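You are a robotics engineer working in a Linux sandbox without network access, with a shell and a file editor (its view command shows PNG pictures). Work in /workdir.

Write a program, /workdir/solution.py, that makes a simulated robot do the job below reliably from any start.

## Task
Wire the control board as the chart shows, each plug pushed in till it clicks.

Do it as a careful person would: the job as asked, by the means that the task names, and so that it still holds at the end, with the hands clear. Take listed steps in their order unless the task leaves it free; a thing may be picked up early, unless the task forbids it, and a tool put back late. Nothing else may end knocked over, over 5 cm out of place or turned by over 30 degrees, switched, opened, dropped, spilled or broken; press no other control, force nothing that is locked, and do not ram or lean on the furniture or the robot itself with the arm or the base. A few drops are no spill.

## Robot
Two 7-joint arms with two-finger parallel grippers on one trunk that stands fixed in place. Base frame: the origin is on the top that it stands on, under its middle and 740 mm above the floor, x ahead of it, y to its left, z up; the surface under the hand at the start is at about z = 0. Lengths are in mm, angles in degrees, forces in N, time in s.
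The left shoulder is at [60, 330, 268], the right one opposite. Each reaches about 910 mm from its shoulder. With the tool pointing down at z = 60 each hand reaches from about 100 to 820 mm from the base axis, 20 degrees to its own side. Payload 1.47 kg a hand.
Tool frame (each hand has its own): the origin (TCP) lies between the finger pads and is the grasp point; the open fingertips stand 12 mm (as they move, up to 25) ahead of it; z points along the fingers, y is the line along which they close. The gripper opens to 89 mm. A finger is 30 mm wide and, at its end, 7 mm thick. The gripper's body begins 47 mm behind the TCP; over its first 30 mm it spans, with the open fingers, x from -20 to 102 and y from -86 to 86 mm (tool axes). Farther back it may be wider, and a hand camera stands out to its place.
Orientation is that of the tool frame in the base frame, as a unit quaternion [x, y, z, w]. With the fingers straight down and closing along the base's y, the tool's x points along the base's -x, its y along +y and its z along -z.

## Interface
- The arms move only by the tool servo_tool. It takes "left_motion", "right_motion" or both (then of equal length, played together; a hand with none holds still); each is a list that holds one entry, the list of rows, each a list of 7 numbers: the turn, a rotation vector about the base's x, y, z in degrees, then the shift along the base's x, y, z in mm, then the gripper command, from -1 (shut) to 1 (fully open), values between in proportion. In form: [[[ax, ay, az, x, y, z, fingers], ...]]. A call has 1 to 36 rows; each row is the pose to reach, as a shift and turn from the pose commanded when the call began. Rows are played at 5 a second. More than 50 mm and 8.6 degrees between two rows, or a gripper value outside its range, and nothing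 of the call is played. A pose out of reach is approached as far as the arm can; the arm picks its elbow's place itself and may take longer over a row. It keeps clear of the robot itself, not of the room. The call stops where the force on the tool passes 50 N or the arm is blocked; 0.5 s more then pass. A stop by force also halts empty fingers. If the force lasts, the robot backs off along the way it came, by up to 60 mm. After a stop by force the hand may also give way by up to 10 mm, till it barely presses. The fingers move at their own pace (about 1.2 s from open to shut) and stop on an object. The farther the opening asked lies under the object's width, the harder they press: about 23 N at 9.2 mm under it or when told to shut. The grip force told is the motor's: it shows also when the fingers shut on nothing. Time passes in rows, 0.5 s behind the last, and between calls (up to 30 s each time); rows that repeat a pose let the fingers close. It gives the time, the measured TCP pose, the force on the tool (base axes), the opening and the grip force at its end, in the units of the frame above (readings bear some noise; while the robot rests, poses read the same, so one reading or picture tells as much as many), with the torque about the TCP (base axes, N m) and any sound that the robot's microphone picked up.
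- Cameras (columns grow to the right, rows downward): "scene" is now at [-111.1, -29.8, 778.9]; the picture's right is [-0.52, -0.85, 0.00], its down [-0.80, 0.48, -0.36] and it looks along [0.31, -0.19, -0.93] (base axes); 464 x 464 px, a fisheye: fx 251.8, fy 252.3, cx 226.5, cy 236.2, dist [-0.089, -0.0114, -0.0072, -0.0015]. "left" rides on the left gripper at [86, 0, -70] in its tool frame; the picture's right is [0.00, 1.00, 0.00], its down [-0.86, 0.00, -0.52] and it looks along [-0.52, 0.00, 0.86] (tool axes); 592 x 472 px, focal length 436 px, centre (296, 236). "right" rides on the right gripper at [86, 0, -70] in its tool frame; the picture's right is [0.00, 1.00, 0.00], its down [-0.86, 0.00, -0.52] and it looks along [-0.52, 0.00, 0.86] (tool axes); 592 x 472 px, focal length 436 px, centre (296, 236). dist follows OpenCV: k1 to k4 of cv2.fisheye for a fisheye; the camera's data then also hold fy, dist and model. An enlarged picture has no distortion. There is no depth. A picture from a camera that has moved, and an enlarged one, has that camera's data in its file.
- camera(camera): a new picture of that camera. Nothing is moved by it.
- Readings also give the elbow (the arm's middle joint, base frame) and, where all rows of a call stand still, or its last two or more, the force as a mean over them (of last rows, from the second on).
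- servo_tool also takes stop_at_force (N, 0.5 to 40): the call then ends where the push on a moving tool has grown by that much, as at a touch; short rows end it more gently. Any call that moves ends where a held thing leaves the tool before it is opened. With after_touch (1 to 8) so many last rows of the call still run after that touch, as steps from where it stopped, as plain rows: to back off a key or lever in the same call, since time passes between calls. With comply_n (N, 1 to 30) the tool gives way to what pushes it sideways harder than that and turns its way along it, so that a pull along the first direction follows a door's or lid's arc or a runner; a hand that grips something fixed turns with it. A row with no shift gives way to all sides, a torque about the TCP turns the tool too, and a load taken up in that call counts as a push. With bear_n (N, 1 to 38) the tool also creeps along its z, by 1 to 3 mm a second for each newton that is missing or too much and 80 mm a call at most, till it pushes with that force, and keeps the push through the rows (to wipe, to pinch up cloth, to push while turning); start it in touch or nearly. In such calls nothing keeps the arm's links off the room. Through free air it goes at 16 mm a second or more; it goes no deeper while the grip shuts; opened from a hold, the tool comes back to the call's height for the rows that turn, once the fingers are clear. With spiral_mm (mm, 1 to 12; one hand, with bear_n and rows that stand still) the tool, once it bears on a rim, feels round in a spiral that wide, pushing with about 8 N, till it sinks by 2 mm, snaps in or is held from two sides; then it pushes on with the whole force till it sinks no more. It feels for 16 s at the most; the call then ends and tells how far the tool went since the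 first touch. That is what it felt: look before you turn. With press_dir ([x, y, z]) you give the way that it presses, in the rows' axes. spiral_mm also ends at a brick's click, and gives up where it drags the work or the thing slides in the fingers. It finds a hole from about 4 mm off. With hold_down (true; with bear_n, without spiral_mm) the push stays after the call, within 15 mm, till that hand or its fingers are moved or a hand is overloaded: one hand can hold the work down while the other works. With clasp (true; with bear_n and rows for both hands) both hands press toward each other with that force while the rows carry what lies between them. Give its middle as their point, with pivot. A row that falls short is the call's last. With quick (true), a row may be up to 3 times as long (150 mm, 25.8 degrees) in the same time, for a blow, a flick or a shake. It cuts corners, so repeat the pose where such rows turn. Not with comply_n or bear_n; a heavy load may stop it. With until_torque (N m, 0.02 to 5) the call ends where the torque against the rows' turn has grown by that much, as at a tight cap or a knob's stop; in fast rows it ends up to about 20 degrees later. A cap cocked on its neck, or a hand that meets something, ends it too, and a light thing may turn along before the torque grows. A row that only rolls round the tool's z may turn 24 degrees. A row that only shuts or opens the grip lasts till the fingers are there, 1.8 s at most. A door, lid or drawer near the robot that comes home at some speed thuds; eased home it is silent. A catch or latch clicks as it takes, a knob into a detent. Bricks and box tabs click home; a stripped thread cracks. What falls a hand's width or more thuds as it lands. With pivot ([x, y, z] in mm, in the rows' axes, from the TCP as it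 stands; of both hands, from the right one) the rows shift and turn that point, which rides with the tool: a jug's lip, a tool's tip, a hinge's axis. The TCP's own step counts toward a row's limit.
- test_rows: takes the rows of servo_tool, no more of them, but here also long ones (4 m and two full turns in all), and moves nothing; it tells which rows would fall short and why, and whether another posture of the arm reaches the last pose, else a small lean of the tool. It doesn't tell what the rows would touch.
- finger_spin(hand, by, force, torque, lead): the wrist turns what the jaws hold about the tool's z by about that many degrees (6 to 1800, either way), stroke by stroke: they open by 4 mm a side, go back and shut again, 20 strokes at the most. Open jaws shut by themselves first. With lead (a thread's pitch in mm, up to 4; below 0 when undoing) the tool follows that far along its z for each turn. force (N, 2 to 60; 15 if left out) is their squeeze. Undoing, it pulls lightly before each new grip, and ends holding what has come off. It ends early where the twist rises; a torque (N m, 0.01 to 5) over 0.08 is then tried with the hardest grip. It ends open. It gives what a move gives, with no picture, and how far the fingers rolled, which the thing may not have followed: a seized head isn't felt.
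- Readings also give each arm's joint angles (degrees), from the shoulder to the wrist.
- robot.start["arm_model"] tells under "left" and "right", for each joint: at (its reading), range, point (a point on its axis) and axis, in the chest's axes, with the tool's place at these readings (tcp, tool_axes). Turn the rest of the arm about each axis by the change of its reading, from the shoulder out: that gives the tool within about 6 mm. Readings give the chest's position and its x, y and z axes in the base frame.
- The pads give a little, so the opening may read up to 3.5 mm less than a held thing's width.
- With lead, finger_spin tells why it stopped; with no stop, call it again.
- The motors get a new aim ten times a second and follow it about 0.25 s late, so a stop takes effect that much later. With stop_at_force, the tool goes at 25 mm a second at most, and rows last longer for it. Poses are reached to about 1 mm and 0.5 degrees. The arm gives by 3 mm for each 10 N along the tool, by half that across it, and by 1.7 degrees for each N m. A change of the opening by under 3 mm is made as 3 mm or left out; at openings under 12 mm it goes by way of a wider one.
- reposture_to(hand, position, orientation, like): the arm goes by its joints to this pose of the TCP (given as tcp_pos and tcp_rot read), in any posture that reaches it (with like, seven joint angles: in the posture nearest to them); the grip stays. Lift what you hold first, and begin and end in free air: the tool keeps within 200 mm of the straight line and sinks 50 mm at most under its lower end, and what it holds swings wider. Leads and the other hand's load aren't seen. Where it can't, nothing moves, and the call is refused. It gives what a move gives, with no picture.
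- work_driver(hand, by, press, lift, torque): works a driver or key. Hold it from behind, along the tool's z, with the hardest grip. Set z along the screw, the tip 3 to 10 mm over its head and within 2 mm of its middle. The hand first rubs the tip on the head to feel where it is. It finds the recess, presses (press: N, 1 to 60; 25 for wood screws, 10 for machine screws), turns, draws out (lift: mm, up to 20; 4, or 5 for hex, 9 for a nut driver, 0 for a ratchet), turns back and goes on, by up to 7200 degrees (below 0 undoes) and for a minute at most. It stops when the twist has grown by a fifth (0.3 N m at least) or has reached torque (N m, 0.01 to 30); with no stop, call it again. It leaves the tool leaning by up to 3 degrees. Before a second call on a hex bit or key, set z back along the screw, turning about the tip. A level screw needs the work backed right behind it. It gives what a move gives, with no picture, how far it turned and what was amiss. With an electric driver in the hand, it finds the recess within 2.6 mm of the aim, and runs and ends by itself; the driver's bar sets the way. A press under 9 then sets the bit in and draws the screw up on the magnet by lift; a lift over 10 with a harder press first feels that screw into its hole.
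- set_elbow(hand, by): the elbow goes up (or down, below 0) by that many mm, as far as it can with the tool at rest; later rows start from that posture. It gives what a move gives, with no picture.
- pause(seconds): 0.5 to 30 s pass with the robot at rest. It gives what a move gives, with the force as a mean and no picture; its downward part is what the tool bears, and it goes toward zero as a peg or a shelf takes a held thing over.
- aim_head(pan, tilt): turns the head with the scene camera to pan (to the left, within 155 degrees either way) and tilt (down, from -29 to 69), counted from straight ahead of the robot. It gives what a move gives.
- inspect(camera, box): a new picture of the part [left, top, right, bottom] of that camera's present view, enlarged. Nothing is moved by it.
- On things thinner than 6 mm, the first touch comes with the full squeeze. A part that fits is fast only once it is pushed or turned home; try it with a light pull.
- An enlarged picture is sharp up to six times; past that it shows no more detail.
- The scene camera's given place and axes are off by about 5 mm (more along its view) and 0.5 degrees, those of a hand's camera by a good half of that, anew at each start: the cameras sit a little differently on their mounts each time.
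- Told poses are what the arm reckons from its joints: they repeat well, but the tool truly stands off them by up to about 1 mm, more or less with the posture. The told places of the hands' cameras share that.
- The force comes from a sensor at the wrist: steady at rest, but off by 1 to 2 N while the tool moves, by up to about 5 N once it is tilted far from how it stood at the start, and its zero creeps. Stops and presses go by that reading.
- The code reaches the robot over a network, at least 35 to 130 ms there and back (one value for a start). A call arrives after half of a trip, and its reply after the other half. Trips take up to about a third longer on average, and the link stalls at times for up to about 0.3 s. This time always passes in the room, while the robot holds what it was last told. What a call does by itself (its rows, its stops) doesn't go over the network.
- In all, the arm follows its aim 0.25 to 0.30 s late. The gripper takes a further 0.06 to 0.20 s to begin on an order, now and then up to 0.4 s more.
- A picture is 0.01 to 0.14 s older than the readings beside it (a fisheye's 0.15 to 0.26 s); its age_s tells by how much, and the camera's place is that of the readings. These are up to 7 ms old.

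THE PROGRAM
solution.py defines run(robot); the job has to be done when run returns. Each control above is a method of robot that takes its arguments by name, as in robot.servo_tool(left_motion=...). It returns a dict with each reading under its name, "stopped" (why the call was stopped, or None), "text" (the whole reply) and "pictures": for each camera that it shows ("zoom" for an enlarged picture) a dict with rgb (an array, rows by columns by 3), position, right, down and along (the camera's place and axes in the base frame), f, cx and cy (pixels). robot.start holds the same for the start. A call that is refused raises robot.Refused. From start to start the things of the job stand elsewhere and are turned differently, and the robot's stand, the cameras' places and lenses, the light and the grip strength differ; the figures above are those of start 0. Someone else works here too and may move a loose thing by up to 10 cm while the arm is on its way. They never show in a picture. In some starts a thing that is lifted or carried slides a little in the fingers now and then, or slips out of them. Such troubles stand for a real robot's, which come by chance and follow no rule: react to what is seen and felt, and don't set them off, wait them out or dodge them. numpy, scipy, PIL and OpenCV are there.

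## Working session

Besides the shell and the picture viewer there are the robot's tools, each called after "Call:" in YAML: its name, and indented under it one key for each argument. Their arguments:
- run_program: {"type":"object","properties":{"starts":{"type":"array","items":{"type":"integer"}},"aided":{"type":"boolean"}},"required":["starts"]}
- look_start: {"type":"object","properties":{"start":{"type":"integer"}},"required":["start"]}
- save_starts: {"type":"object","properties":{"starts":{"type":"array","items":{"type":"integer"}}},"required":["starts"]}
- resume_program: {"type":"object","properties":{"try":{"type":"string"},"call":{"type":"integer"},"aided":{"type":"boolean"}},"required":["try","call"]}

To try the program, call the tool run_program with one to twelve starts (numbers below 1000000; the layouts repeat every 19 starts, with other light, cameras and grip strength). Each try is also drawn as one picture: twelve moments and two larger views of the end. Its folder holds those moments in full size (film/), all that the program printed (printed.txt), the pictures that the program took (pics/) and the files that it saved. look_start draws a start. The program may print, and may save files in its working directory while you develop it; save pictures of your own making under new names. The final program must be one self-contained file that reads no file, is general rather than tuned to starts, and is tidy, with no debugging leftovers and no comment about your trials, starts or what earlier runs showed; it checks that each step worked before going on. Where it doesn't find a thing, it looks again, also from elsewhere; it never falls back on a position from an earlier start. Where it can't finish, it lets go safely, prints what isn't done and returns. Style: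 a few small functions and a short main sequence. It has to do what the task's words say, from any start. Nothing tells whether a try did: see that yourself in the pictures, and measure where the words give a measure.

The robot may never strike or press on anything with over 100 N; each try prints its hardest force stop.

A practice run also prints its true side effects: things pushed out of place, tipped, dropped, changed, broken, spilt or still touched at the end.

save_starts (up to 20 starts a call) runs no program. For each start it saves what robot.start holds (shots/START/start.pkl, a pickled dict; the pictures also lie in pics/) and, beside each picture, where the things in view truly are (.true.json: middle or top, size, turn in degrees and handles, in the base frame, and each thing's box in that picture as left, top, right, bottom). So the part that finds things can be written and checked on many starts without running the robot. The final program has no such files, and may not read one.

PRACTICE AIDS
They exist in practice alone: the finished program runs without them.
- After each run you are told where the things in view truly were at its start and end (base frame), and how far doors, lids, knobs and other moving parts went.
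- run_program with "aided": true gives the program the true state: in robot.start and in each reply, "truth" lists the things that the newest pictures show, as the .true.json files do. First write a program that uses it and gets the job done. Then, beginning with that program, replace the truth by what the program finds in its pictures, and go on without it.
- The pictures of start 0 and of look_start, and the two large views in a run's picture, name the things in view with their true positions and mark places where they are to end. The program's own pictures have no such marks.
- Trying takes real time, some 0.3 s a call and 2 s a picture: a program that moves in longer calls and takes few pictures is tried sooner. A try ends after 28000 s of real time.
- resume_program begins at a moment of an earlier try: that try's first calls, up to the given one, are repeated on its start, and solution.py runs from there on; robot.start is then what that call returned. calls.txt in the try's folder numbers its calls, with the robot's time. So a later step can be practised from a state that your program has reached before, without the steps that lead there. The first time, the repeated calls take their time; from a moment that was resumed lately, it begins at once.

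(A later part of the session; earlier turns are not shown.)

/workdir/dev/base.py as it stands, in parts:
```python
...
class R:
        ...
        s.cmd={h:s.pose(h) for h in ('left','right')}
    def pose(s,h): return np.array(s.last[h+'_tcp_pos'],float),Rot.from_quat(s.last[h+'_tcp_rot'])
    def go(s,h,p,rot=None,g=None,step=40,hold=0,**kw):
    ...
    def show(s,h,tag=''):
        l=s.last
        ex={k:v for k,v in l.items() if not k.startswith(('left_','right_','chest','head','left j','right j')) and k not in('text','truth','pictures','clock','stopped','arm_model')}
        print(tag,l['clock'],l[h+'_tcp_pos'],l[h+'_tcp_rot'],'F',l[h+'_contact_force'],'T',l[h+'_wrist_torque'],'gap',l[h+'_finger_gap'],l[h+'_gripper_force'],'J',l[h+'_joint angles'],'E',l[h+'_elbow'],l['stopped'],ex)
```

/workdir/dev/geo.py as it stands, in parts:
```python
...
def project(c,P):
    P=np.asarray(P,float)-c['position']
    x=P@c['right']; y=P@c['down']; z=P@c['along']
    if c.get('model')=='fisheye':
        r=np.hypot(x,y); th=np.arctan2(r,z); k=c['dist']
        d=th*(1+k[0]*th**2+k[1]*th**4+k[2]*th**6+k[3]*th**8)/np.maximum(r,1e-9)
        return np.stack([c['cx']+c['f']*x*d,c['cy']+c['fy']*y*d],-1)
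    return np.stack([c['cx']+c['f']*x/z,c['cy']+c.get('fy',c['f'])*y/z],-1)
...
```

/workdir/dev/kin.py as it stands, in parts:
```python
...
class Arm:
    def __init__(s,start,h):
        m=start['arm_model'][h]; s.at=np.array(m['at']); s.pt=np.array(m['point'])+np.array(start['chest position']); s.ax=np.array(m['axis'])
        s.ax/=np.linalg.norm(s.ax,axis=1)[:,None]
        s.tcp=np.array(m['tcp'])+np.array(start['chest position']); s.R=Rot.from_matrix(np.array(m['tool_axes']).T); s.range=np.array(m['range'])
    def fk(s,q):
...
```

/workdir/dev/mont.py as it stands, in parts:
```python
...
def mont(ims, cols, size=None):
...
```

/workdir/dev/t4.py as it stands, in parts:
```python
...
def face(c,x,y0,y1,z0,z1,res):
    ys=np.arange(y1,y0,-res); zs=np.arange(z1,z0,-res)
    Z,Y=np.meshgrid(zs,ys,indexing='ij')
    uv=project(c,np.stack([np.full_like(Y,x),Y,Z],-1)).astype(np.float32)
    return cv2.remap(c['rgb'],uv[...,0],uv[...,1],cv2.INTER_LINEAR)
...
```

View /workdir/dev/v.png

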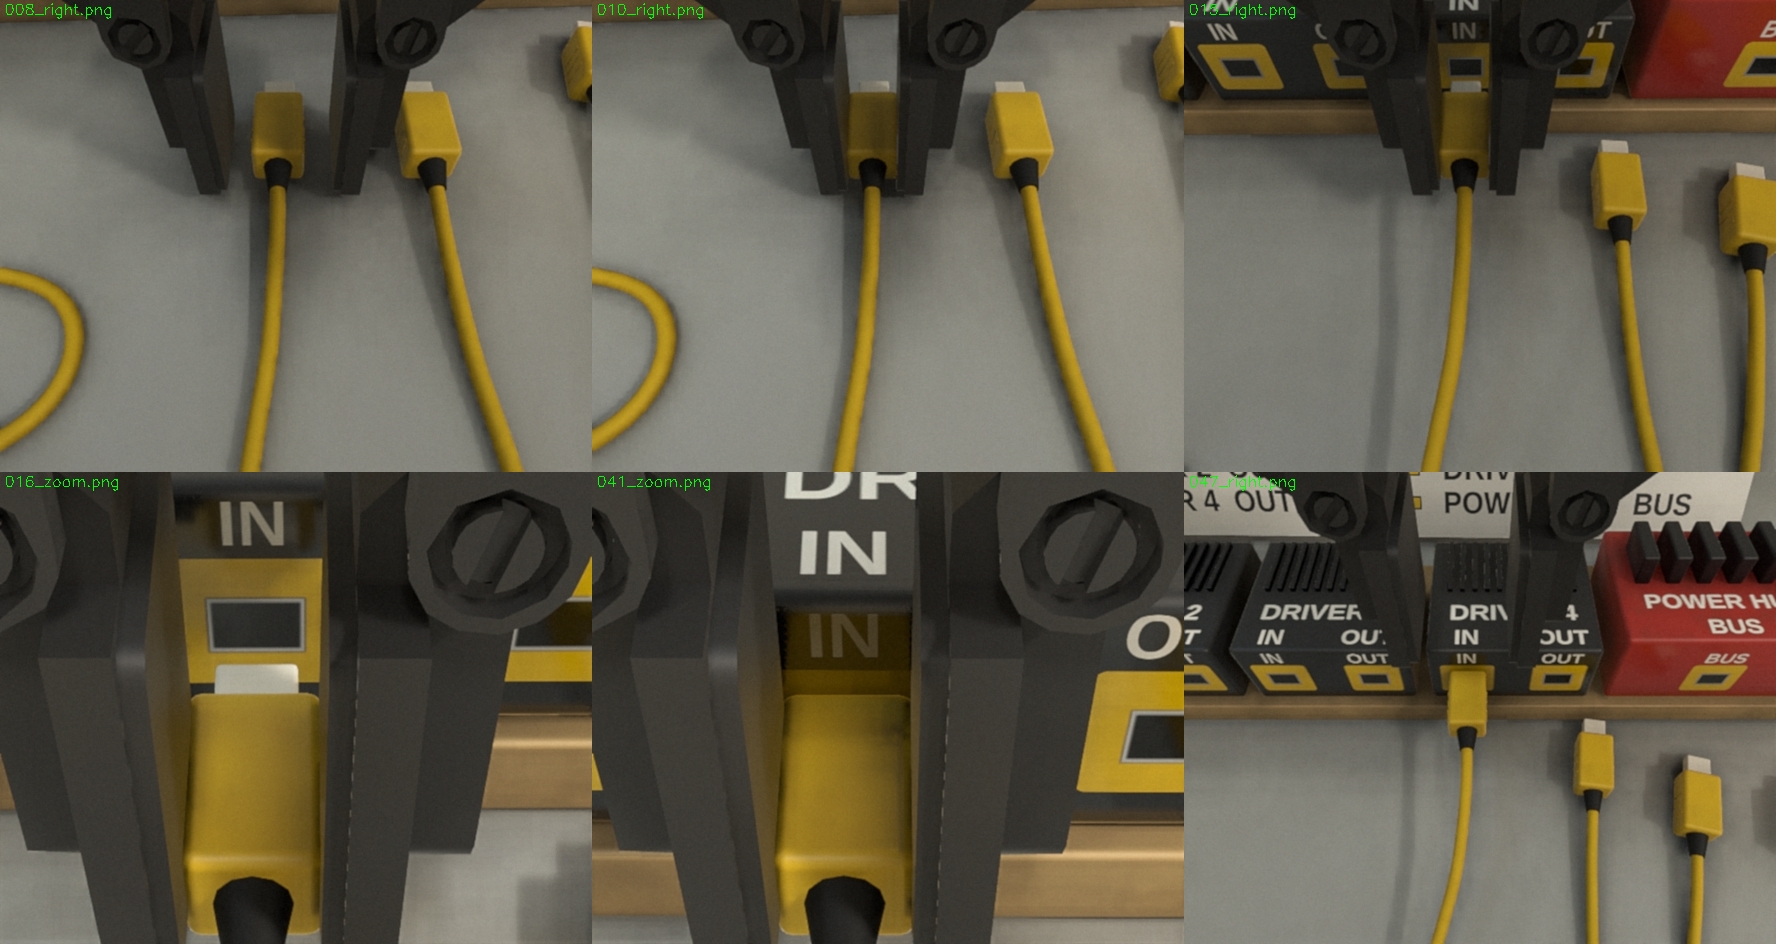

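```bash
cd /workdir; cat > dev/see.py <<'EOF'
import cv2
import numpy as np
from scipy.ndimage import map_coordinates
from scipy.optimize import least_squares
from scipy.spatial.transform import Rotation as Rot

# ---------------------------------------------------------------- the board and the leads (mm)

NAMES = ["RADIO NET", "LAMP IN", "CONTROLLER NET", "CONTROLLER LAMP", "CONTROLLER BUS",
         *[f"DRIVER {n} {port}" for n in (1, 2, 3, 4) for port in ("IN", "OUT")], "POWER HUB BUS"]
COLOURS = ["blue", "orange"] * 2 + ["yellow"] * 10
ALONG = np.cumsum([0, 60, 49, 37, 37, 42, 36, 37, 36, 37, 36, 37, 36, 62.0])  # from the first socket
SOCKET_Z = 27.2
FRAME = (10.6, 8.6)                 # half width and height of a socket's coloured frame
HOLE = {"blue": (7.3, 5.4), "orange": (3.8, 3.8), "yellow": (5.9, 3.9)}
BODY = np.array([12.0, 7.0, 6.0])   # half sizes of a plug's body: to the tip, to its left, up
TIP = {"blue": 12.0, "orange": 10.0, "yellow": 8.0}
BOOT = 8.0
CABLE = 270.0
MIX = {"blue": (-1, 0, 1), "orange": (1, 0, -1), "yellow": (0, 1, -1)}


def ramp(value, low, high):
    return np.clip((value - low) / (high - low), 0, 1)


def grid(*axes):
    return np.stack(np.meshgrid(*axes, indexing="ij"), -1)


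def span(half, step):
    return np.arange(-half, half + step / 2, step)


def turn(yaw, pitch=0.0, roll=0.0):
    """Rotation by yaw to the left, pitch nose up and roll, in degrees."""
    return Rot.from_euler("ZYX", [yaw, -pitch, roll], degrees=True)


def wrap(angle):
    return (angle + 180) % 360 - 180


# ---------------------------------------------------------------- pictures

class View:
    """A pinhole picture; mount is the camera's offset (mm, degrees) from its told place."""

    def __init__(self, picture, mount=np.zeros(6)):
        self.picture = picture
        axes = np.stack([picture["right"], picture["down"], picture["along"]], 1)
        self.position = picture["position"] + axes @ mount[:3]
        self.axes = axes @ Rot.from_rotvec(mount[3:], degrees=True).as_matrix()
        self.f = picture["f"]
        self.centre = np.array([picture["cx"], picture["cy"]]) - 0.5
        self.maps = {}

    def project(self, points):
        seen = (points - self.position) @ self.axes
        return self.f * seen[..., :2] / seen[..., 2:] + self.centre

    def on_level(self, pixels, z):
        flat = (pixels - self.centre) / self.f
        rays = flat @ self.axes[:, :2].T + self.axes[:, 2]
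        return self.position + rays * (z - self.position[2]) / rays[..., 2:]

    def shows(self, points):
        pixels = self.project(points)
        return np.all((pixels >= 0) & (pixels <= np.array(self.picture["rgb"].shape[1::-1]) - 1), -1)

    def map(self, name):
        if name not in self.maps:
            self.maps[name] = colour_map(self.picture["rgb"], name)
        return self.maps[name]

    def at_pixels(self, name, pixels):
        return map_coordinates(self.map(name), [pixels[..., 1], pixels[..., 0]], order=1)

    def at(self, name, points):
        return self.at_pixels(name, self.project(points))


def table_colour(rgb):
    """The colour of the grey table: the brighter half of a picture's dull pixels."""
    pixels = rgb[::4, ::4].reshape(-1, 3).astype(np.float32)
    top = pixels.max(1)
    dull = pixels[(top - pixels.min(1) <= 0.3 * top) & (top >= np.percentile(top, 30))]
    return np.maximum(np.median(dull if len(dull) else pixels, 0), 20)


def colour_map(rgb, name):
    """Per pixel: how surely it is that colour or "dark" (0 to 1), or a colour's plain strength."""
    rgb = cv2.GaussianBlur(rgb.astype(np.float32), (0, 0), 0.7) / table_colour(rgb)
    r, g, b = np.moveaxis(rgb, -1, 0)
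    top = rgb.max(-1)
    if name == "dark":
        return ramp(top, 0.65, 0.35)
    if name == "light":
        return top
    if name.endswith("ness"):
        return rgb @ np.array(MIX[name[:-4]], np.float32)
    if name.endswith(" edge"):
        return rgb @ np.array(MIX[name[:-5]], np.float32) / (top + 0.6)
    top = top + 0.05
    if name == "blue":
        return ramp((b - r) / top, 0.3, 0.55)
    if name == "orange":
        return ramp((r - g) / top, 0.28, 0.42) * ramp((g - b) / top, 0.06, 0.16)
    return ramp((g - b) / top, 0.28, 0.52) * ramp((r - g) / top, 0.42, 0.3)


def overhead(views, step=0.8):
    """Joins views from one place into one that looks straight down; later views cover earlier."""
    x, y, z = views[0].position
    picture = dict(position=views[0].position, right=[0, -1, 0], down=[-1, 0, 0], along=[0, 0, -1],
                   f=z / step, cx=(560 - y) / step, cy=(540 - x) / step)
    size = int(540 / step), int(1060 / step)
    points = View(picture).on_level(grid(*map(np.arange, size))[..., ::-1], 0)
    rgb = np.full((*size, 3), 100, np.float32)
    for view in views:
        pixels, inside = view.project(points).astype(np.float32), view.shows(points)
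        source = view.picture["rgb"] * (100 / table_colour(view.picture["rgb"]))
        rgb[inside] = cv2.remap(source.astype(np.float32), pixels, None, cv2.INTER_LINEAR)[inside]
    return View(dict(picture, rgb=rgb))


# ---------------------------------------------------------------- finding the sockets

def find_board(view):
    """The middles of all sockets, from the row of coloured frames, or None."""
    ring = np.array([[0, y, z] for y, z in ((-8.5, 0), (8.5, 0), (-5, 6.5), (5, 6.5), (-5, -6.5), (5, -6.5))])
    rest = np.array([[0, y, z] for y, z in ((0, 0), (-14.5, 0), (14.5, 0))])
    first = grid(np.arange(330, 530, 1.5), np.arange(120, 520, 2.0), [SOCKET_Z]).reshape(-1, 3)
    score = 0
    for colour, along in zip(COLOURS, ALONG):
        middle = first[:, None] - [0, along, 0]
        score = score + view.at(colour, middle + ring).mean(1) - view.at(colour, middle + rest).mean(1)
    if score.max() < 0.25 * len(ALONG):
        return None
    return first[score.argmax()] - np.outer(ALONG, [0, 1, 0])


def find_socket(view, colour, middle, reach, half_width=13.0):
    """A socket's middle in the plane of the face, and how well its frame matches (-1 to 1)."""
    step = 0.2
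    z, y = np.moveaxis(grid(span(11, step), span(half_width, step)), -1, 0)
    wide, high = HOLE[colour]
    hole = np.hypot(y, z) - wide if colour == "orange" else np.maximum(abs(y) - wide, abs(z) - high)
    frame = np.maximum(abs(y) - FRAME[0], abs(z) - FRAME[1])
    model = (ramp(frame, 0.25, -0.25) - ramp(hole, 0.25, -0.25)).astype(np.float32)
    points = middle + grid([0], span(half_width + reach, step), span(11 + reach, step))[0]
    match = cv2.matchTemplate(view.at(colour + "ness", points).astype(np.float32), model.T.copy(),
                              cv2.TM_CCOEFF_NORMED)
    best = np.array(np.unravel_index(match.argmax(), match.shape))
    found = middle + [0, *(best * step - reach)]
    outline = found + grid([0], [-half_width, half_width], [-FRAME[1], FRAME[1]]).reshape(-1, 3)
    if best.min() == 0 or best.max() >= min(match.shape) - 1 or not view.shows(outline).all():
        return found, 0.0
    return found, float(match.max())


# ---------------------------------------------------------------- finding the plugs

class Plug:
    """A plug's colour and pose: the middle of its body, then yaw, pitch and roll."""

    def __init__(self, colour, pose, score=1.0):
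        self.colour, self.pose, self.score = colour, np.array(pose, float), score
        self.middle, self.yaw = self.pose[:3], self.pose[3]

    def point(self, local):
        return self.middle + np.asarray(local, float) @ turn(*self.pose[3:]).as_matrix().T

    def __repr__(self):
        return f"{self.colour}{np.round(self.pose, 1).tolist()}/{self.score:.2f}"


def plug_score(view, colour, middles, yaw):
    """How much level plugs at these middles show a body, a black boot and a pale tip (1 at best)."""
    def seen(name, *axes):
        return view.at(name, middles[:, None] + turn(yaw).apply(grid(*axes).reshape(-1, 3))).mean(1)
    body = seen(colour, [-9, -4, 1, 6, 10], [-5, 0, 5], [3])
    beside = seen(colour, [-8, 0, 8], [-12, 12], [0])
    boot = seen("dark", [-17.5, -15.5], [-0.8, 0.8], [1.5])
    tip = [17, 18.5], [-1.5, 1.5], [2.5]
    return body - 0.4 * beside + 0.5 * (boot - 1) - 0.3 * (seen(colour, *tip) + seen("dark", *tip))


def best_plug(view, colour, middles, yaws):
    scores = np.array([plug_score(view, colour, middles, yaw) for yaw in yaws])
    k, m = np.unravel_index(scores.argmax(), scores.shape)
    return Plug(colour, [*middles[m], wrap(yaws[k]), 0, 0], scores[k, m])


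def find_plugs(view, colour, face):
    """All plugs of a colour that lie on the table in front of the board's face."""
    thick = cv2.GaussianBlur(view.map(colour), (0, 0), 4.5)
    peaks = (thick > 0.55) & (thick >= cv2.dilate(thick, np.ones((7, 7))))
    found = []
    for seed in view.on_level(np.argwhere(peaks)[:, ::-1], BODY[2]):
        if seed[0] < face - 12:
            plug = best_plug(view, colour, seed + grid(span(6, 2), span(6, 2), [0]).reshape(-1, 3),
                             np.arange(0, 360, 10))
            found.append(best_plug(view, colour, plug.middle + grid(span(1.5, 0.75), span(1.5, 0.75), [0])
                                   .reshape(-1, 3), plug.yaw + span(8, 2)))
    plugs = []
    for plug in sorted(found, key=lambda p: -p.score):
        if plug.score > 0.2 and all(np.linalg.norm(plug.middle - p.middle) > 11 for p in plugs):
            plugs.append(plug)
    return plugs


def outline_samples(view, plug):
    """Points along the outline of a plug's body, in its own frame, with their outward image normals."""
    corners = grid(*[[-half + 1, half - 1] for half in BODY]).reshape(-1, 3)
    pixels = view.project(plug.point(corners))
    hull = cv2.convexHull(pixels.astype(np.float32), returnPoints=False)[:, 0]
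    points, normals = [], []
    for a, b in zip(hull, np.roll(hull, -1)):
        edge = pixels[b] - pixels[a]
        normal = np.array([edge[1], -edge[0]]) / (np.linalg.norm(edge) + 1e-9)
        normal *= np.sign(normal @ (pixels[a] - pixels.mean(0)))
        for share in np.linspace(0.05, 0.95, 12):
            points.append(corners[a] + share * (corners[b] - corners[a]))
            normals.append(normal)
    return np.array(points), np.array(normals)


def outline_edges(view, plug, reach):
    """Where the body's colour really ends, near the outline that the pose predicts."""
    local, normals = outline_samples(view, plug)
    points = plug.point(local)
    scale = view.f / ((points - view.position) @ view.axes[:, 2])
    offsets = span(reach + 0.4, 0.1)
    pixels = view.project(points)[:, None] + (normals * scale[:, None])[:, None] * (1 + offsets[:, None])
    profile = view.at_pixels(plug.colour + " edge", pixels)
    drop = profile[:, :-8] - profile[:, 8:]
    best = (drop * (1 - 0.3 * (offsets[4:-4] / reach) ** 2)).argmax(1)
    rows = np.arange(len(best))
    clear = (drop[rows, best] > 0.12) & (best > 0) & (best < drop.shape[1] - 1)
    return local[clear], normals[clear] / scale[clear, None], pixels[rows, best + 4][clear]


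def fit_plug(views, guess, doubt):
    """Fits a plug's pose to its outline; doubt is the guess's. The score is the share that fits."""
    plug = guess
    for reach in (3.0, 2.0, 1.2, 0.8):
        edges = [outline_edges(view, plug, reach) for view in views]

        def misses(pose):
            moved = Plug(guess.colour, pose)
            return np.concatenate([((view.project(moved.point(local)) - found) * normals).sum(1) + 1
                                   for view, (local, normals, found) in zip(views, edges)])

        def residuals(pose):
            miss = misses(pose) / (0.15 * reach)
            return np.r_[np.sign(miss) * np.sqrt(np.log1p(miss ** 2)), (pose - guess.pose) / doubt]
        pose = least_squares(residuals, plug.pose, x_scale=[1, 1, 1, 4, 4, 4], max_nfev=30).x
        total = sum(len(outline_samples(view, plug)[0]) for view in views)
        plug = Plug(guess.colour, pose, (abs(misses(pose)) < 0.3).sum() / total)
    return plug


# ---------------------------------------------------------------- following the cables

def follow_cable(view, plug, ends, step=4.0, beam=400):
    """The cost and the course of the smoothest cable-long way from a plug to each of the ends."""
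    def tail(p):
        boot, behind = view.on_level(view.project(p.point([[-20, 0, 0], [-24, 0, 0]])), 2)[:, :2]
        return boot, np.arctan2(*(behind - boot)[::-1])
    goals, goal_angles = map(np.array, zip(*map(tail, ends)))
    start, angle = tail(plug)
    ways, angles, costs = start[None, None], np.array([angle]), np.zeros(1)
    best = [(np.inf, None)] * len(ends)
    bends = np.radians([-28, -18, -10, -4.5, 0, 4.5, 10, 18, 28])
    for n in range(1, int(1.25 * CABLE / step)):
        angles = (angles[:, None] + bends).ravel()
        parent = np.repeat(np.arange(len(ways)), len(bends))
        heading = np.stack([np.cos(angles), np.sin(angles)], 1)
        places = ways[parent, -1] + step * heading
        on = view.at("cable " + plug.colour, np.c_[places, np.full(len(places), 2)])
        costs = (costs[:, None] + 6 * bends ** 2).ravel() + 2 * (1 - on) ** 2
        order = np.argsort(costs)
        cells = np.round(np.c_[places / 1.5, angles % (2 * np.pi) / 0.15][order]).astype(int)
        keep = order[np.sort(np.unique(cells @ [1000000, 1000, 1], return_index=True)[1])[:beam]]
        ways = np.concatenate([ways[parent[keep]], places[keep, None]], 1)
        angles, costs = angles[keep], costs[keep]
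        gap = np.linalg.norm(ways[:, -1, None] - goals, axis=2)
        total = (costs[:, None] + (gap / 3) ** 2 + 8 * (1 + np.cos(angles[:, None] - goal_angles))
                 + ((n * step - CABLE) / 12) ** 2)
        best = [min(old, (total[k, e], ways[k]), key=lambda item: item[0])
                for e, (old, k) in enumerate(zip(best, total.argmin(0)))]
    return best
EOF
python3 - <<'EOF'
import re
s=open('/workdir/dev/see.py').read()
s=s.replace('''    top = top + 0.05
    if name == "blue":''','''    top = top + 0.05
    if name == "blue":''')
s=s.replace('''    rgb = cv2.GaussianBlur(rgb.astype(np.float32), (0, 0), 0.7) / table_colour(rgb)
''','''    if name.startswith("cable "):
        return ramp(cv2.GaussianBlur(colour_map(rgb, name[6:]), (0, 0), 1.5), 0.0, 0.75)
    rgb = cv2.GaussianBlur(rgb.astype(np.float32), (0, 0), 0.7) / table_colour(rgb)
''')
open('/workdir/dev/see.py','w').write(s)
EOF
cat > dev/v2.py <<'EOF'
import sys,pickle,time; sys.path.insert(0,'/workdir/dev')
from see import *; from mont import mont
ims=[]
for s in range(19,25):
    t=time.time()
    rs=[pickle.load(open(f'runs/009_start{s}/t{k}.pkl','rb')) for k in range(3)]
    v=overhead([View(r['pictures']['zoom']) for r in rs]); t1=time.time()
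    S=find_board(v); t2=time.time()
    im=np.clip(v.picture['rgb'][...,::-1]*1.3,0,255).astype(np.uint8).copy()
    for p in v.project(S): cv2.circle(im,tuple(p.round().astype(int)),2,(0,255,0),-1)
    fs=[find_socket(v,c,m,5) for c,m in zip(COLOURS,S)]
    print(s,S[0],'sock',np.round([f[1] for f in fs],2),np.round([f[0][1]-m[1] for f,m in zip(fs,S)],1))
    for c in MIX:
        P=find_plugs(v,c,S[0,0]); print('  ',c,len(P),np.round([p.score for p in P],2))
        for p in P:
            cv2.polylines(im,[v.project(p.point([[-12,-7,6],[12,-7,6],[20,0,6],[12,7,6],[-12,7,6]])).round().astype(int)],True,(255,0,255),1)
        t3=time.time()
        for i,p in enumerate(P):
            b=follow_cable(v,p,P); o=np.argsort([x[0] for x in b]); w=b[o[0]][1]
            print('     ',i,o[0],'%.1f %.1f len %d'%(b[o[0]][0],b[o[1]][0],4*len(w)-4),end=';')
            cv2.polylines(im,[v.project(np.c_[w,np.full(len(w),2)]).round().astype(int)],False,[(255,0,0),(0,0,255),(0,255,0),(255,255,0),(255,0,255)][min(i,o[0])%5],1)
        print()
    print('  t',t1-t,t2-t1,time.time()-t3)
    ims.append(im[60:580,120:1220])
cv2.imwrite('dev/v.png',cv2.resize(mont(ims,2),None,fx=.85,fy=.85,interpolation=cv2.INTER_AREA))
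EOF
python3 dev/v2.py | sed 's/;  */; /g'
```

```text
19 [388.5 240.   27.2] sock [0.73 0.89 0.83 0.89 0.86 0.86 0.85 0.85 0.84 0.85 0.84 0.84 0.84 0.84] [-2.  -0.8 -0.8 -0.8 -1.  -0.8 -0.8 -0.8 -0.6 -0.4 -0.2 -0.2  0.   0.2]
   blue 2 [1. 1.]
      0 1 10.0 132.5 len 280; 1 0 9.8 154.5 len 280;
   orange 2 [1. 1.]
      0 1 7.8 141.6 len 284; 1 0 7.5 131.3 len 284;
   yellow 10 [1.   1.   1.   1.   1.   1.   1.   1.   1.   0.99]
      0 7 5.6 124.3 len 284; 1 3 5.8 75.6 len 284; 2 4 5.9 149.4 len 284; 3 1 5.4 87.8 len 284; 4 2 6.3 126.1 len 284; 5 5 8.4 28.6 len 256; 6 8 5.4 139.7 len 284; 7 0 5.4 137.9 len 284; 8 6 5.0 93.3 len 284; 9 5 11.9 37.1 len 284;
  t 0.5271205902099609 0.5365471839904785 0.8706319332122803
20 [393.  288.   27.2] sock [0.7  0.85 0.81 0.88 0.86 0.86 0.85 0.86 0.86 0.86 0.85 0.84 0.84 0.85] [-0.8 -0.4 -0.4 -0.6 -0.6 -0.8 -0.8 -1.  -1.  -1.  -1.2 -1.2 -1.2 -1.4]
   blue 2 [1. 1.]
      0 1 5.1 144.2 len 284; 1 0 5.2 148.7 len 284;
   orange 2 [1. 1.]
      0 1 9.8 128.4 len 284; 1 0 9.7 139.2 len 280;
   yellow 10 [1.   1.   1.   1.   1.   1.   0.99 0.99 0.99 0.99]
      0 6 5.8 16.8 len 284; 1 2 5.2 144.8 len 284; 2 1 5.5 38.1 len 284; 3 5 5.7 17.0 len 284; 4 9 5.5 137.9 len 280; 5 3 6.0 11.3 len 284; 6 0 5.7 10.9 len 284; 7 8 5.7 38.0 len 284; 8 7 5.6 146.1 len 284; 9 4 5.1 142.8 len 280;
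  t 0.47321605682373047 0.41298389434814453 0.9237797260284424
21 [448.5 386.   27.2] sock [0.73 0.88 0.83 0.89 0.87 0.86 0.87 0.89 0.89 0.88 0.87 0.87 0.87 0.87] [ 0.8  1.6  1.4  1.2  1.2  0.8  0.6  0.4  0.  -0.4 -0.8 -1.2 -1.6 -2.2]
   blue 2 [1. 1.]
      0 1 6.2 139.8 len 284; 1 0 5.9 157.6 len 284;
   orange 2 [1. 1.]
      0 1 5.6 149.3 len 284; 1 0 5.9 119.9 len 284;
   yellow 10 [1.   1.   1.   1.   1.   1.   1.   1.   1.   0.99]
      0 1 6.6 158.2 len 284; 1 0 6.5 137.1 len 284; 2 7 6.7 145.4 len 288; 3 5 6.4 142.6 len 288; 4 6 6.2 143.6 len 288; 5 3 6.6 141.4 len 288; 6 4 6.3 131.9 len 288; 7 2 6.6 32.7 len 288; 8 9 5.7 141.1 len 288; 9 8 6.0 157.2 len 288;
  t 0.4202401638031006 0.46953821182250977 0.930823802947998
22 [445.5 240.   27.2] sock [0.76 0.89 0.84 0.89 0.86 0.87 0.87 0.87 0.85 0.87 0.86 0.86 0.85 0.86] [-3.4 -1.8 -1.6 -1.4 -1.2 -1.  -1.  -1.  -0.6 -0.4 -0.4 -0.4 -0.4 -0.6]
   blue 2 [1. 1.]
      0 1 5.4 127.8 len 284; 1 0 4.8 145.6 len 280;
   orange 2 [1. 1.]
      0 1 4.7 138.3 len 280; 1 0 4.8 139.3 len 280;
   yellow 10 [1.   1.   1.   0.99 0.99 0.99 0.99 0.99 0.99 0.99]
      0 1 5.4 58.8 len 280; 1 0 5.8 30.5 len 284; 2 4 5.3 135.3 len 284; 3 9 5.2 103.1 len 284; 4 2 5.0 148.0 len 284; 5 7 4.8 137.0 len 284; 6 8 5.0 118.2 len 284; 7 5 5.0 92.1 len 284; 8 6 5.0 90.6 len 284; 9 3 5.3 30.2 len 284;
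  t 0.35184192657470703 0.4036107063293457 0.8552923202514648
23 [444.  338.   27.2] sock [0.75 0.88 0.78 0.89 0.87 0.86 0.87 0.87 0.86 0.87 0.88 0.85 0.85 0.86] [-1.   0.4  0.6  0.8  1.   1.   1.   1.   1.   0.8  0.6  0.6  0.2 -0.2]
   blue 2 [1. 1.]
      0 1 4.9 144.0 len 284; 1 0 5.3 130.4 len 284;
   orange 2 [1. 1.]
      0 1 7.4 81.8 len 284; 1 0 7.5 74.6 len 284;
   yellow 15 [1.   1.   1.   1.   1.   1.   1.   1.   1.   0.95 0.62 0.48 0.44 0.4
 0.27]
      0 4 5.3 11.4 len 284; 1 2 7.2 154.5 len 280; 2 1 7.7 164.9 len 280; 3 8 4.4 5.9 len 276; 4 0 5.2 6.4 len 284; 5 7 5.1 139.6 len 284; 6 9 5.1 9.3 len 284; 7 5 5.2 144.0 len 284; 8 3 4.4 6.1 len 276; 9 6 5.4 23.2 len 284; 10 13 27.9 38.3 len 268; 11 8 12.1 60.0 len 252; 12 6 9.7 26.0 len 296; 13 0 129.6 191.2 len 140; 14 0 77.5 93.6 len 172;
  t 0.347811222076416 0.3992350101470947 1.465599536895752
24 [460.5 242.   27.2] sock [0.78 0.9  0.85 0.9  0.88 0.88 0.89 0.88 0.88 0.87 0.86 0.86 0.86 0.87] [ 1.   1.   0.6  0.2  0.  -0.4 -0.8 -1.  -1.4 -1.8 -2.  -2.4 -2.8 -3.4]
   blue 2 [1. 1.]
      0 1 5.5 148.4 len 284; 1 0 5.7 139.4 len 284;
   orange 2 [1. 1.]
      0 1 5.6 149.6 len 284; 1 0 5.8 133.9 len 284;
   yellow 10 [1.   1.   1.   1.   1.   1.   0.99 0.99 0.99 0.97]
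      0 5 4.2 40.0 len 280; 1 4 10.7 178.4 len 288; 2 3 5.6 141.3 len 284; 3 2 5.9 123.1 len 288; 4 1 10.4 26.9 len 288; 5 0 4.3 15.2 len 280; 6 7 6.3 138.9 len 288; 7 6 6.4 139.2 len 288; 8 9 6.0 15.3 len 288; 9 8 5.8 40.7 len 288;
  t 0.3766796588897705 0.43957972526550293 0.9802336692810059
```

View /workdir/dev/v.png

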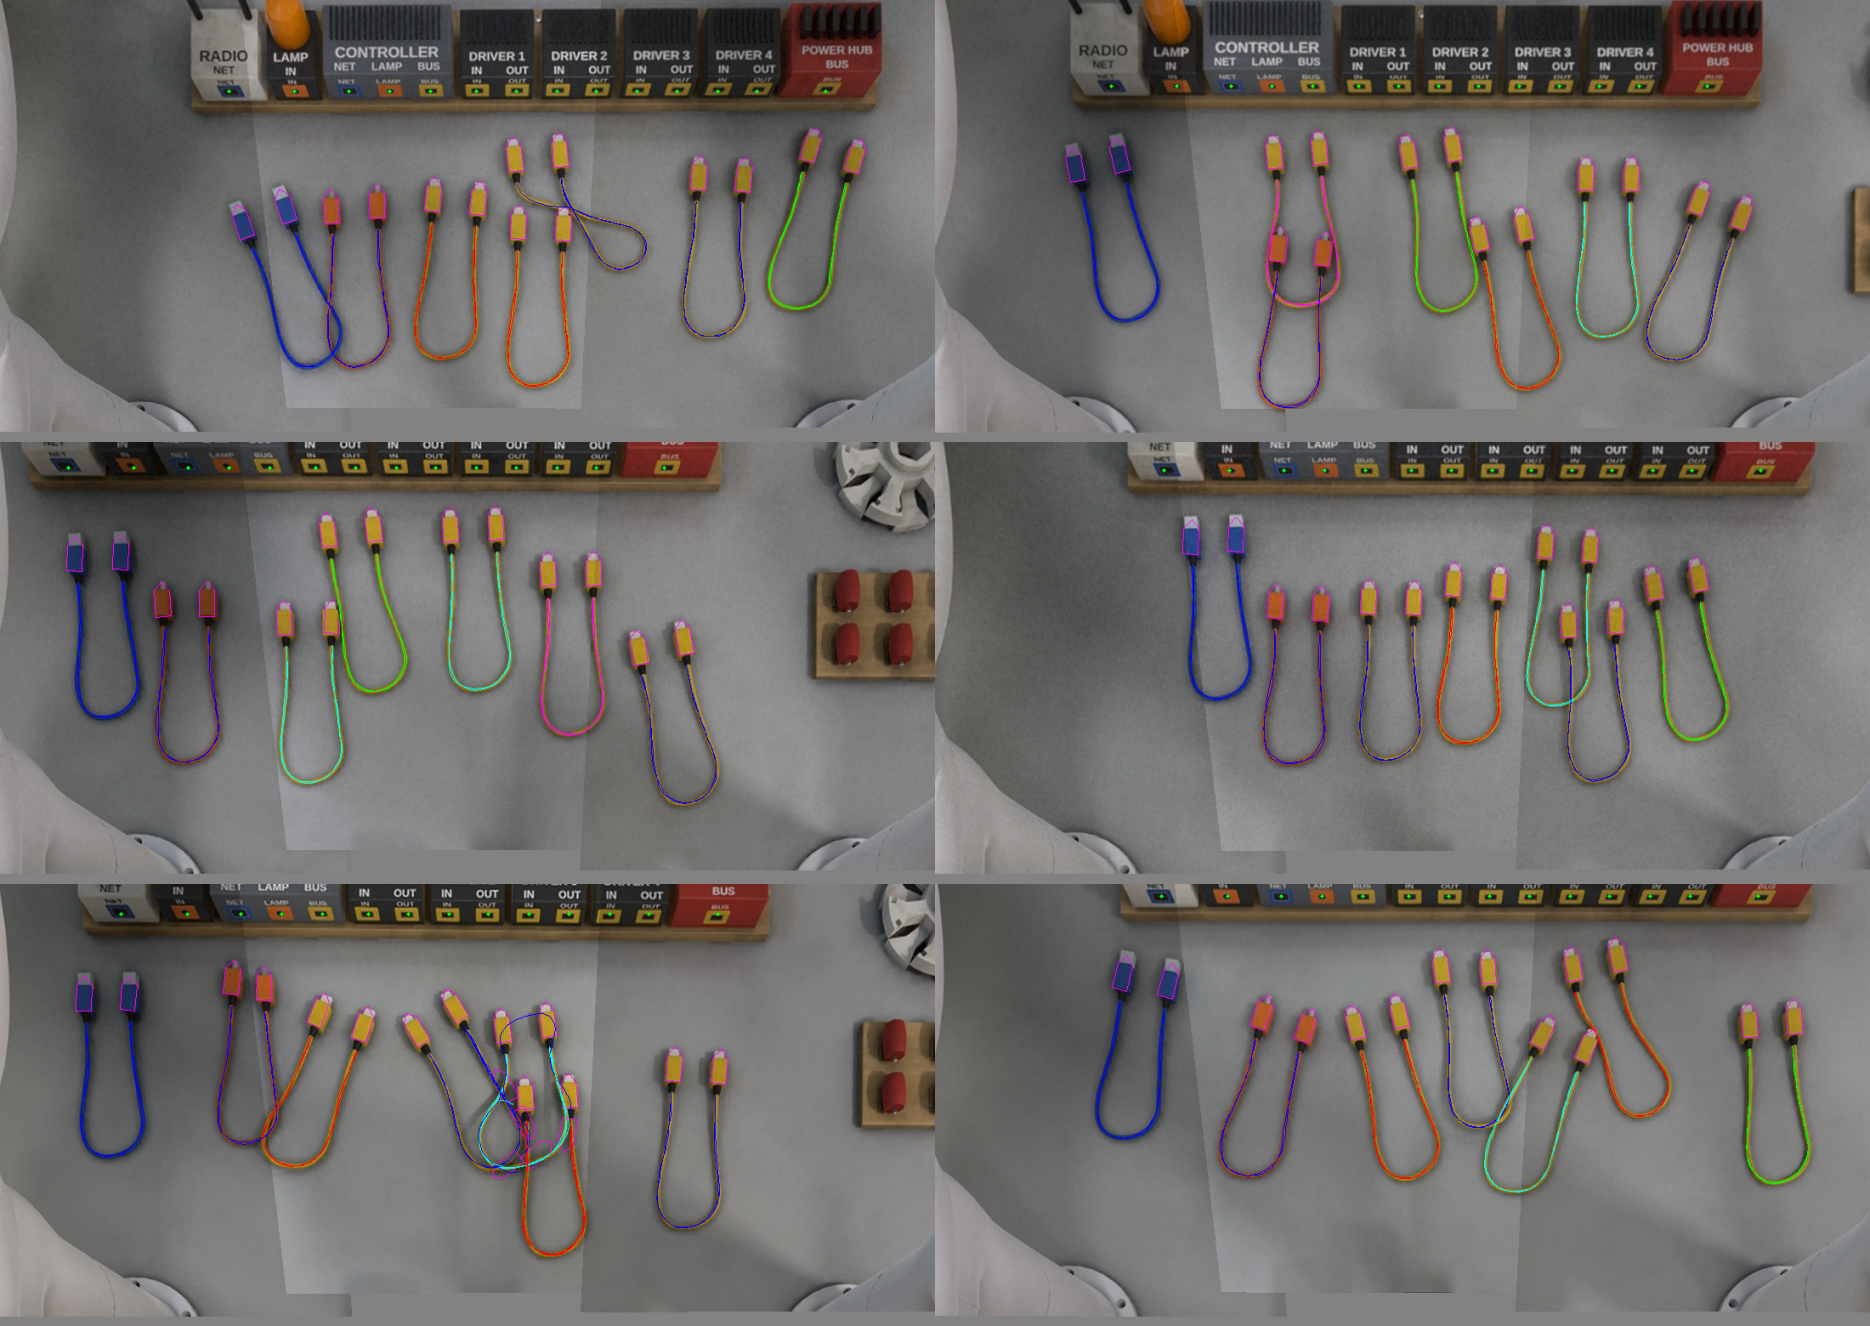

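```bash
cd /workdir; sed -i 's/^CABLE = 270.0/CABLE = 283.0/; s/np.cumsum(\[0, 60, 49/np.cumsum([0, 61, 49/' dev/see.py; cat >> dev/see.py <<'EOF'


def find_hole(view, colour, middle, reach=4.0):
    """A socket's middle from its dark hole alone, which shows between the fingers, and the match."""
    step = 0.1
    wide, high = HOLE[colour]
    half = min(wide + 1.2, 7.4), high + 1.2
    y, z = np.moveaxis(grid(span(half[0], step), span(half[1], step)), -1, 0)
    hole = np.hypot(y, z) - wide if colour == "orange" else np.maximum(abs(y) - wide, abs(z) - high)
    points = middle + grid([0], span(half[0] + reach, step), span(half[1] + reach, step))[0]
    match = cv2.matchTemplate(view.at("light", points).astype(np.float32),
                              ramp(hole, -1.2, -0.8).astype(np.float32), cv2.TM_CCOEFF_NORMED)
    best = np.array(np.unravel_index(match.argmax(), match.shape))
    return middle + [0, *(best * step - reach)], float(match.max())


def best_matching(costs, rest):
    """The cheapest way to pair off the indices in rest; a single one may be left over at a cost."""
    if len(rest) < 2:
        return 40.0 * len(rest), []
    first, others = rest[0], rest[1:]
    cost, pairs = best_matching(costs, others)
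    options = [(cost + 40.0, pairs)]
    for other in others:
        if costs[first, other] < 80:
            cost, pairs = best_matching(costs, [k for k in others if k != other])
            options.append((cost + costs[first, other], pairs + [(first, other)]))
    return min(options)


def pair_plugs(view, plugs):
    """The leads as (plug, plug, course of the cable)."""
    if len(plugs) < 2:
        return []
    ways = [follow_cable(view, plug, plugs) for plug in plugs]
    costs = np.array([[cost for cost, _ in row] for row in ways])
    _, pairs = best_matching((costs + costs.T) / 2, list(range(len(plugs))))
    return [(plugs[a], plugs[b], ways[a][b][1]) for a, b in pairs]
EOF
cat > dev/act.py <<'EOF'
from see import *

WIRING = [(0, 2), (1, 3), (4, 5), (6, 9), (7, 10), (8, 11), (12, 13)]
DOWN = Rot.from_quat([0, 1, 0, 0])
FINGERTIP = 25.0
LEAD_IN = 7.0
UNFOLD = [[10, -20, 0, 128, 0, 72, -90], [10, -24, 5, 128, -70, 5, -60], [10, -20, 0, 120, -155, -75, -20]]
PARKED = [91, 22, -101, 110, -158, -75, -17]


def note(*a):
    print(*a)


class Setback(Exception):
    """A step did not work; the scene has to be looked at anew."""


class Hand:
    def __init__(self, robot, name):
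        self.robot, self.name, self.side = robot, name, 1 if name == "left" else -1
        self.mount, self.opening, self.parked = np.zeros(6), 89.0, False
        self.take_in(robot.start)
        self.aim, self.aim_rot = self.position, self.rot

    def take_in(self, reply):
        self.reply = reply
        self.position = np.array(reply[self.name + "_tcp_pos"], float)
        self.rot = Rot.from_quat(reply[self.name + "_tcp_rot"]) * DOWN.inv()
        self.force = np.array(reply[self.name + "_contact_force"], float)
        self.gap = reply[self.name + "_finger_gap"]

    def move(self, position=None, rot=None, opening=None, step=40.0, rest=1, **options):
        position = self.aim if position is None else np.array(position, float)
        rot = self.aim_rot if rot is None else rot
        self.opening = self.opening if opening is None else opening
        whole = np.r_[(rot * self.aim_rot.inv()).as_rotvec(degrees=True), position - self.aim]
        count = int(np.clip(np.ceil(max(np.linalg.norm(whole[:3]) / 8, np.linalg.norm(whole[3:]) / step)), 1, 36 - rest))
        rows = [[*(whole * min(k / count, 1)).tolist(), 2 * self.opening / 89 - 1] for k in range(1, count + rest + 1)]
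        self.take_in(self.robot.servo_tool(**{self.name + "_motion": [rows]}, **options))
        self.parked = False
        stopped = self.reply["stopped"]
        self.aim, self.aim_rot = (self.position, self.rot) if stopped else (position, rot)
        return not stopped

    def settle(self, position, rot=None, step=40.0):
        self.move(position, rot, step=step)
        for _ in range(4):
            miss = position - self.position
            if np.linalg.norm(miss[1:]) < 0.35 and abs(miss[0]) < 1:
                break
            self.move(self.aim + np.clip(0.8 * miss, -2, 2))

    def take_posture(self, angles):
        model = self.robot.start["arm_model"][self.name]
        point, rot = np.array(model["tcp"], float), Rot.from_matrix(np.array(model["tool_axes"]).T)
        for angle, at, on_axis, axis in list(zip(angles, model["at"], model["point"], model["axis"]))[::-1]:
            joint = Rot.from_rotvec(np.array(axis) * (angle - at), degrees=True)
            point, rot = joint.apply(point - on_axis) + on_axis, joint * rot
        point = point + self.robot.start["chest position"]
        self.take_in(self.robot.reposture_to(hand=self.name, position=point.tolist(),
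                                             orientation=rot.as_quat().tolist(), like=angles))
        self.aim, self.aim_rot = self.position, self.rot

    def park(self):
        if not self.parked:
            self.move([*self.aim[:2], max(self.aim[2], 140)], rest=0)
            self.move([382, 281 * self.side, 280], turn(0), rest=0)
            self.take_posture(PARKED)
            self.parked = True

    def reach_over(self, position, rot, opening=None):
        if self.aim[2] > position[2] + 60:
            self.move([*position[:2], max(position[2], 150)], rot, opening, rest=0)
        self.move(position, rot, opening, rest=2)

    def look(self, point=None, half=40.0):
        """A view from the hand's camera; with a point, enlarged to half mm round it."""
        if point is None:
            return View(self.robot.camera(camera=self.name)["pictures"][self.name], self.mount)
        told = self.robot.start["pictures"][self.name]
        first = Rot.from_quat(self.robot.start[self.name + "_tcp_rot"]) * DOWN.inv()
        moved = self.rot * first.inv()
        view = View(dict(told, **{key: moved.apply(told[key]) for key in ("right", "down", "along")},
                         position=self.position + moved.apply(told["position"] - self.robot.start[self.name + "_tcp_pos"])),
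                    self.mount)
        size = np.array(told["rgb"].shape[1::-1], float)
        reach = size / size[1] * half * view.f / np.linalg.norm(point - view.position)
        middle = np.clip(view.project(point), reach, size - reach)
        box = np.r_[middle - reach, middle + reach].round().tolist()
        return View(self.robot.inspect(camera=self.name, box=box)["pictures"]["zoom"], self.mount)


def scene_pictures(robot):
    lens = robot.camera(camera="scene")["pictures"]["scene"]
    pictures = []
    for near, far, y, half in ((0, 520, 30, 520), (110, 480, 330, 165), (110, 480, -270, 165), (110, 480, 30, 165)):
        seen = (grid([near, far], [y - half, y + half], [20]).reshape(-1, 3) - lens["position"]) @ np.stack(
            [lens["right"], lens["down"], lens["along"]], 1)
        pixels = cv2.fisheye.distortPoints((seen[:, :2] / seen[:, 2:])[None], np.array(
            [[lens["f"], 0, lens["cx"]], [0, lens["fy"], lens["cy"]], [0, 0, 1]]), np.array(lens["dist"]))[0]
        box = np.r_[pixels.min(0), pixels.max(0)].tolist()
        pictures.append(robot.inspect(camera="scene", box=box)["pictures"]["zoom"])
    return pictures


def calibrate(hand, sockets):
    """Finds the hand camera's mount and the sockets' places from views of their frames."""
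    face, y = sockets[0, 0], np.clip(130 * hand.side, sockets[-1, 1] + 80, sockets[0, 1] - 80)
    pictures = []
    for back, aside, z, yaw in ((100, 70, 130, 0), (70, 60, 85, -35), (70, 0, 75, 0), (70, -60, 85, 35), (100, -70, 130, 0)):
        hand.reach_over([face - back, y + aside * hand.side, z], turn(yaw * hand.side), 89)
        pictures.append(hand.look().picture)

    def row(values):
        return np.stack([values[6] + ALONG * values[8], values[7] - ALONG + values[9:], 0 * ALONG + SOCKET_Z], 1)
    values = np.r_[np.zeros(6), sockets[0, :2], np.zeros(15)]
    doubt = np.r_[[3] * 3, [0.3] * 3, 30, 30, 0.02, [0.5] * 14]
    prior = values.copy()
    for reach in (15, 5, 3):
        seen = []
        for picture in pictures:
            view = View(picture, values[:6])
            for k, middle in enumerate(row(values)):
                if view.shows(middle):
                    found, match = find_socket(view, COLOURS[k], middle, reach)
                    if match > 0.8:
                        seen.append((picture, k, view.project(found)))

        def residuals(values):
            return np.r_[np.ravel([View(picture, values[:6]).project(row(values)[k]) - pixel
                                   for picture, k, pixel in seen]) / 0.7, (values - prior) / doubt]
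        fit = least_squares(residuals, values, loss="soft_l1")
        values = fit.x
        note("calib", hand.name, len(seen), np.round(0.7 * fit.fun[:2 * len(seen)].std(), 2), np.round(values, 2))
    hand.mount, hand.sockets = values[:6], row(values)


def scene_mount(pictures, sockets):
    view = overhead([View(p) for p in pictures])
    found = [find_socket(view, c, m, 6) for c, m in zip(COLOURS, find_board(view))]
    pixels = View(pictures[0]).project(np.array([f for f, _ in found]))
    good = np.array([m > 0.6 for _, m in found])
    fit = least_squares(lambda m: np.r_[((View(pictures[0], m).project(sockets) - pixels)[good] / 0.3).ravel(),
                                        m / [4, 4, 6, 0.4, 0.4, 0.4]], np.zeros(6), loss="soft_l1")
    note("scene mount", np.round(fit.x, 2), np.round(fit.fun[:-6].std(), 2))
    return fit.x


def close_look(hand, plug):
    rot = turn(plug.yaw)
    views = []
    for aside in (30, -30):
        hand.reach_over([*(plug.middle + rot.apply([-LEAD_IN, aside * hand.side, 0]))[:2], 105], rot, 24)
        views.append(hand.look(plug.middle, 36))
    near = best_plug(views[-1], plug.colour, plug.middle + grid(span(9, 1.5), span(9, 1.5), [0]).reshape(-1, 3),
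                     plug.yaw + span(16, 4))
    found = fit_plug(views, near, np.array([5, 5, 5, 10, 12, 15]))
    note("  close", plug, near, found)
    if near.score < 0.5 or found.score < 0.4:
        raise Setback("plug not where it was")
    return found


def pick_up(hand, plug):
    rot = turn(plug.yaw)
    spot = plug.middle + rot.apply([-LEAD_IN, 0, 0])
    hand.move([*spot[:2], 60], rot, 22)
    hand.move([*spot[:2], FINGERTIP + 1.5], step=8, stop_at_force=10)
    note("  down", hand.position, hand.force, hand.reply["stopped"])
    hand.move(opening=0, rest=2)
    note("  shut", hand.position, hand.force, hand.gap)
    local = hand.rot.inv().apply(plug.middle - hand.position)
    held = np.array([local[0], 0, local[2], 0, plug.pose[4], 0])
    if not 12.8 < hand.gap < 15:
        raise Setback("bad grip")
    hand.move([*hand.aim[:2], 52], step=10)
    return held


def held_plug(hand, colour, held):
    rot = hand.rot * turn(*held[3:])
    yaw, pitch, roll = rot.as_euler("ZYX", degrees=True)
    return Plug(colour, [*(hand.position + hand.rot.apply(held[:3])), yaw, -pitch, roll])


def plug_in(hand, colour, held, k):
    socket = hand.sockets[k]

    def pose_for(gap, rot):
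        tip = rot.apply(held[:3] + turn(*held[3:]).apply([BODY[0] + TIP[colour], 0, 0]))
        return socket - [gap, 0, 0] - tip
    rot = turn(0, -np.clip(held[4], -10, 10))
    before = pose_for(26 - TIP[colour], rot)
    hand.move([min(hand.aim[0], before[0] - 10), *before[1:]], rot, step=15, rest=0)
    hand.move(before, step=15, rest=2)
    if hand.gap < 12.8:
        raise Setback("lost")
    guess = held_plug(hand, colour, held)
    view = hand.look(guess.point([14, 0, 0]), 24)
    seen = fit_plug([view], guess, np.array([3, 2, 3, 3, 8, 3]))
    hole, match = find_hole(view, colour, socket)
    note("  held", np.round(held, 1), guess, seen, "d", np.round(seen.pose - guess.pose, 1), "hole", np.round(hole - socket, 1), round(match, 2))
    if match > 0.6:
        socket = hole
    held[1] += (seen.point([12, 0, 0]) - guess.point([12, 0, 0]))[1]
    hand.settle(pose_for(3, rot), step=5)
    touch = pose_for(0, rot)
    base = hand.aim - [hand.aim[0] - touch[0], 0, 0]
    zero = hand.force
    note("  aligned", np.round(hand.position - touch, 1), zero)
    for depth in (2, 4, 6, 8, 10, 12, 14, 16, 18, 20, 22):
        hand.move(base + [depth, 0, 0], step=2, rest=2)
        heard = hand.reply.get("heard")
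        note("   ", depth, np.round(hand.position - touch, 1), np.round(hand.force - zero, 1), heard or "", hand.reply["stopped"] or "")
        if heard or zero[0] - hand.force[0] > 32:
            break
    if not heard:
        hand.look(guess.point([14, 0, 0]), 24)
        hand.move(before, step=5)
        raise Setback("no click")
    hand.move(hand.aim + [hand.position[0] - hand.aim[0] - 1.5, 0, 0], step=2, rest=2)
    note("    pull", np.round(hand.position - touch, 1), np.round(hand.force - zero, 1))
    hand.move(hand.aim + [1.5, 0, 0])
    hand.move(opening=22)
    hand.move(hand.aim + [-3, 0, 45], step=15)


def run(robot):
    hands = [Hand(robot, "left"), Hand(robot, "right")]
    for hand in hands:
        hand.take_posture(UNFOLD[0])
    for hand in hands:
        for angles in UNFOLD[1:] + [PARKED]:
            hand.take_posture(angles)
    robot.aim_head(pan=0, tilt=62)
    pictures = scene_pictures(robot)
    sockets = find_board(overhead([View(p) for p in pictures]))
    for hand in hands:
        calibrate(hand, sockets)
        hand.park()
    share = ramp(sockets[:, 1:2], -130, 130)
    sockets = share * hands[0].sockets + (1 - share) * hands[1].sockets
    mount = scene_mount(pictures, sockets)
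    seated = {}
    setbacks = 0
    while len(seated) < 14 and setbacks < 4:
        view = overhead([View(p, mount) for p in scene_pictures(robot)])
        a, b = next(w for w in WIRING if not set(w) <= set(seated))
        colour = COLOURS[a]
        fixed = [p for k, p in seated.items() if COLOURS[k] == colour]
        loose = [p for p in find_plugs(view, colour, sockets[0, 0]) if all(np.linalg.norm(view.project(p.middle) - view.project(f.middle)) > 9 for f in fixed)]
        loose = loose[:COLOURS.count(colour) - len(fixed)]
        leads = pair_plugs(view, fixed + loose)
        note("survey", robot.pause(seconds=0.5)["clock"], loose)
        if a in seated or b in seated:
            done, k = (a, b) if a in seated else (b, a)
            plug = next((q if p is seated[done] else p for p, q, _ in leads if seated[done] in (p, q)), None)
            if plug is None or plug in fixed:
                note("no partner"); break
        else:
            plug = max((p for lead in leads if not set(lead[:2]) & set(fixed) for p in lead[:2]), key=lambda p: p.middle[1])
            k = b if a + 1 in seated else a
        hand = hands[int(plug.middle[1] + sockets[k, 1] < 0)]
        note("job", hand.name, plug, "->", k, np.round(sockets[k], 1))
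        try:
            plug_in(hand, colour, pick_up(hand, close_look(hand, plug)), k)
            seated[k] = Plug(colour, [*(sockets[k] - [BODY[0], 0, 0]), 0, 0, 0])
        except Setback as why:
            note("SETBACK", why)
            setbacks += 1
            if hand.opening == 0:
                hand.move([*hand.aim[:2], 29], step=10)
                hand.move(opening=22)
        hand.park()
    scene_pictures(robot)
    note("seated", sorted(seated))
EOF
cat > dev/shim.py <<'EOF'
import sys,time,traceback,pickle
import numpy as np
class Proxy:
    def __init__(s,r): s._r=r; s.start=r.start; s.Refused=r.Refused; s.n=0; s.truth={}; s.rec=[]
    def __getattr__(s,k):
        f=getattr(s._r,k)
        def g(**kw):
            s.n+=1
            x=f(**kw)
            if 'truth' in x: s.truth[s.n]=x['truth']
            s.rec.append((s.n,k,kw,{a:b for a,b in x.items() if a not in('pictures','text','truth')}))
            odd=[a for a in x if 'leant' in a]
            if odd or x.get('stopped') or (x.get('heard') not in (None,'snap')): print('      !!',s.n,k,odd,(x.get('stopped') or '')[:130],x.get('heard'))
            return x
        return g
def go(robot,mod,fn='run'):
    p=Proxy(robot); out=open('log.txt','w'); old=sys.stdout; sys.stdout=out
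    np.set_printoptions(precision=2,suppress=True,linewidth=250)
    mod.note=lambda *a: print('%4d'%p.n,*a,flush=True)
    t=time.time()
    try: getattr(mod,fn)(p)
    except Exception: traceback.print_exc(file=out)
    print('real',round(time.time()-t)); sys.stdout=old; out.close()
    pickle.dump((p.rec,p.truth,{a:b for a,b in robot.start.items()}),open('rec.pkl','wb'))
    print(''.join(open('log.txt').readlines()[-2:])[-300:])
EOF
cat > solution.py <<'EOF'
import sys
sys.path.insert(0,'/workdir/dev')
def run(robot):
    import shim,act
    shim.go(robot,act)
EOF
```

```text
(no output)
```

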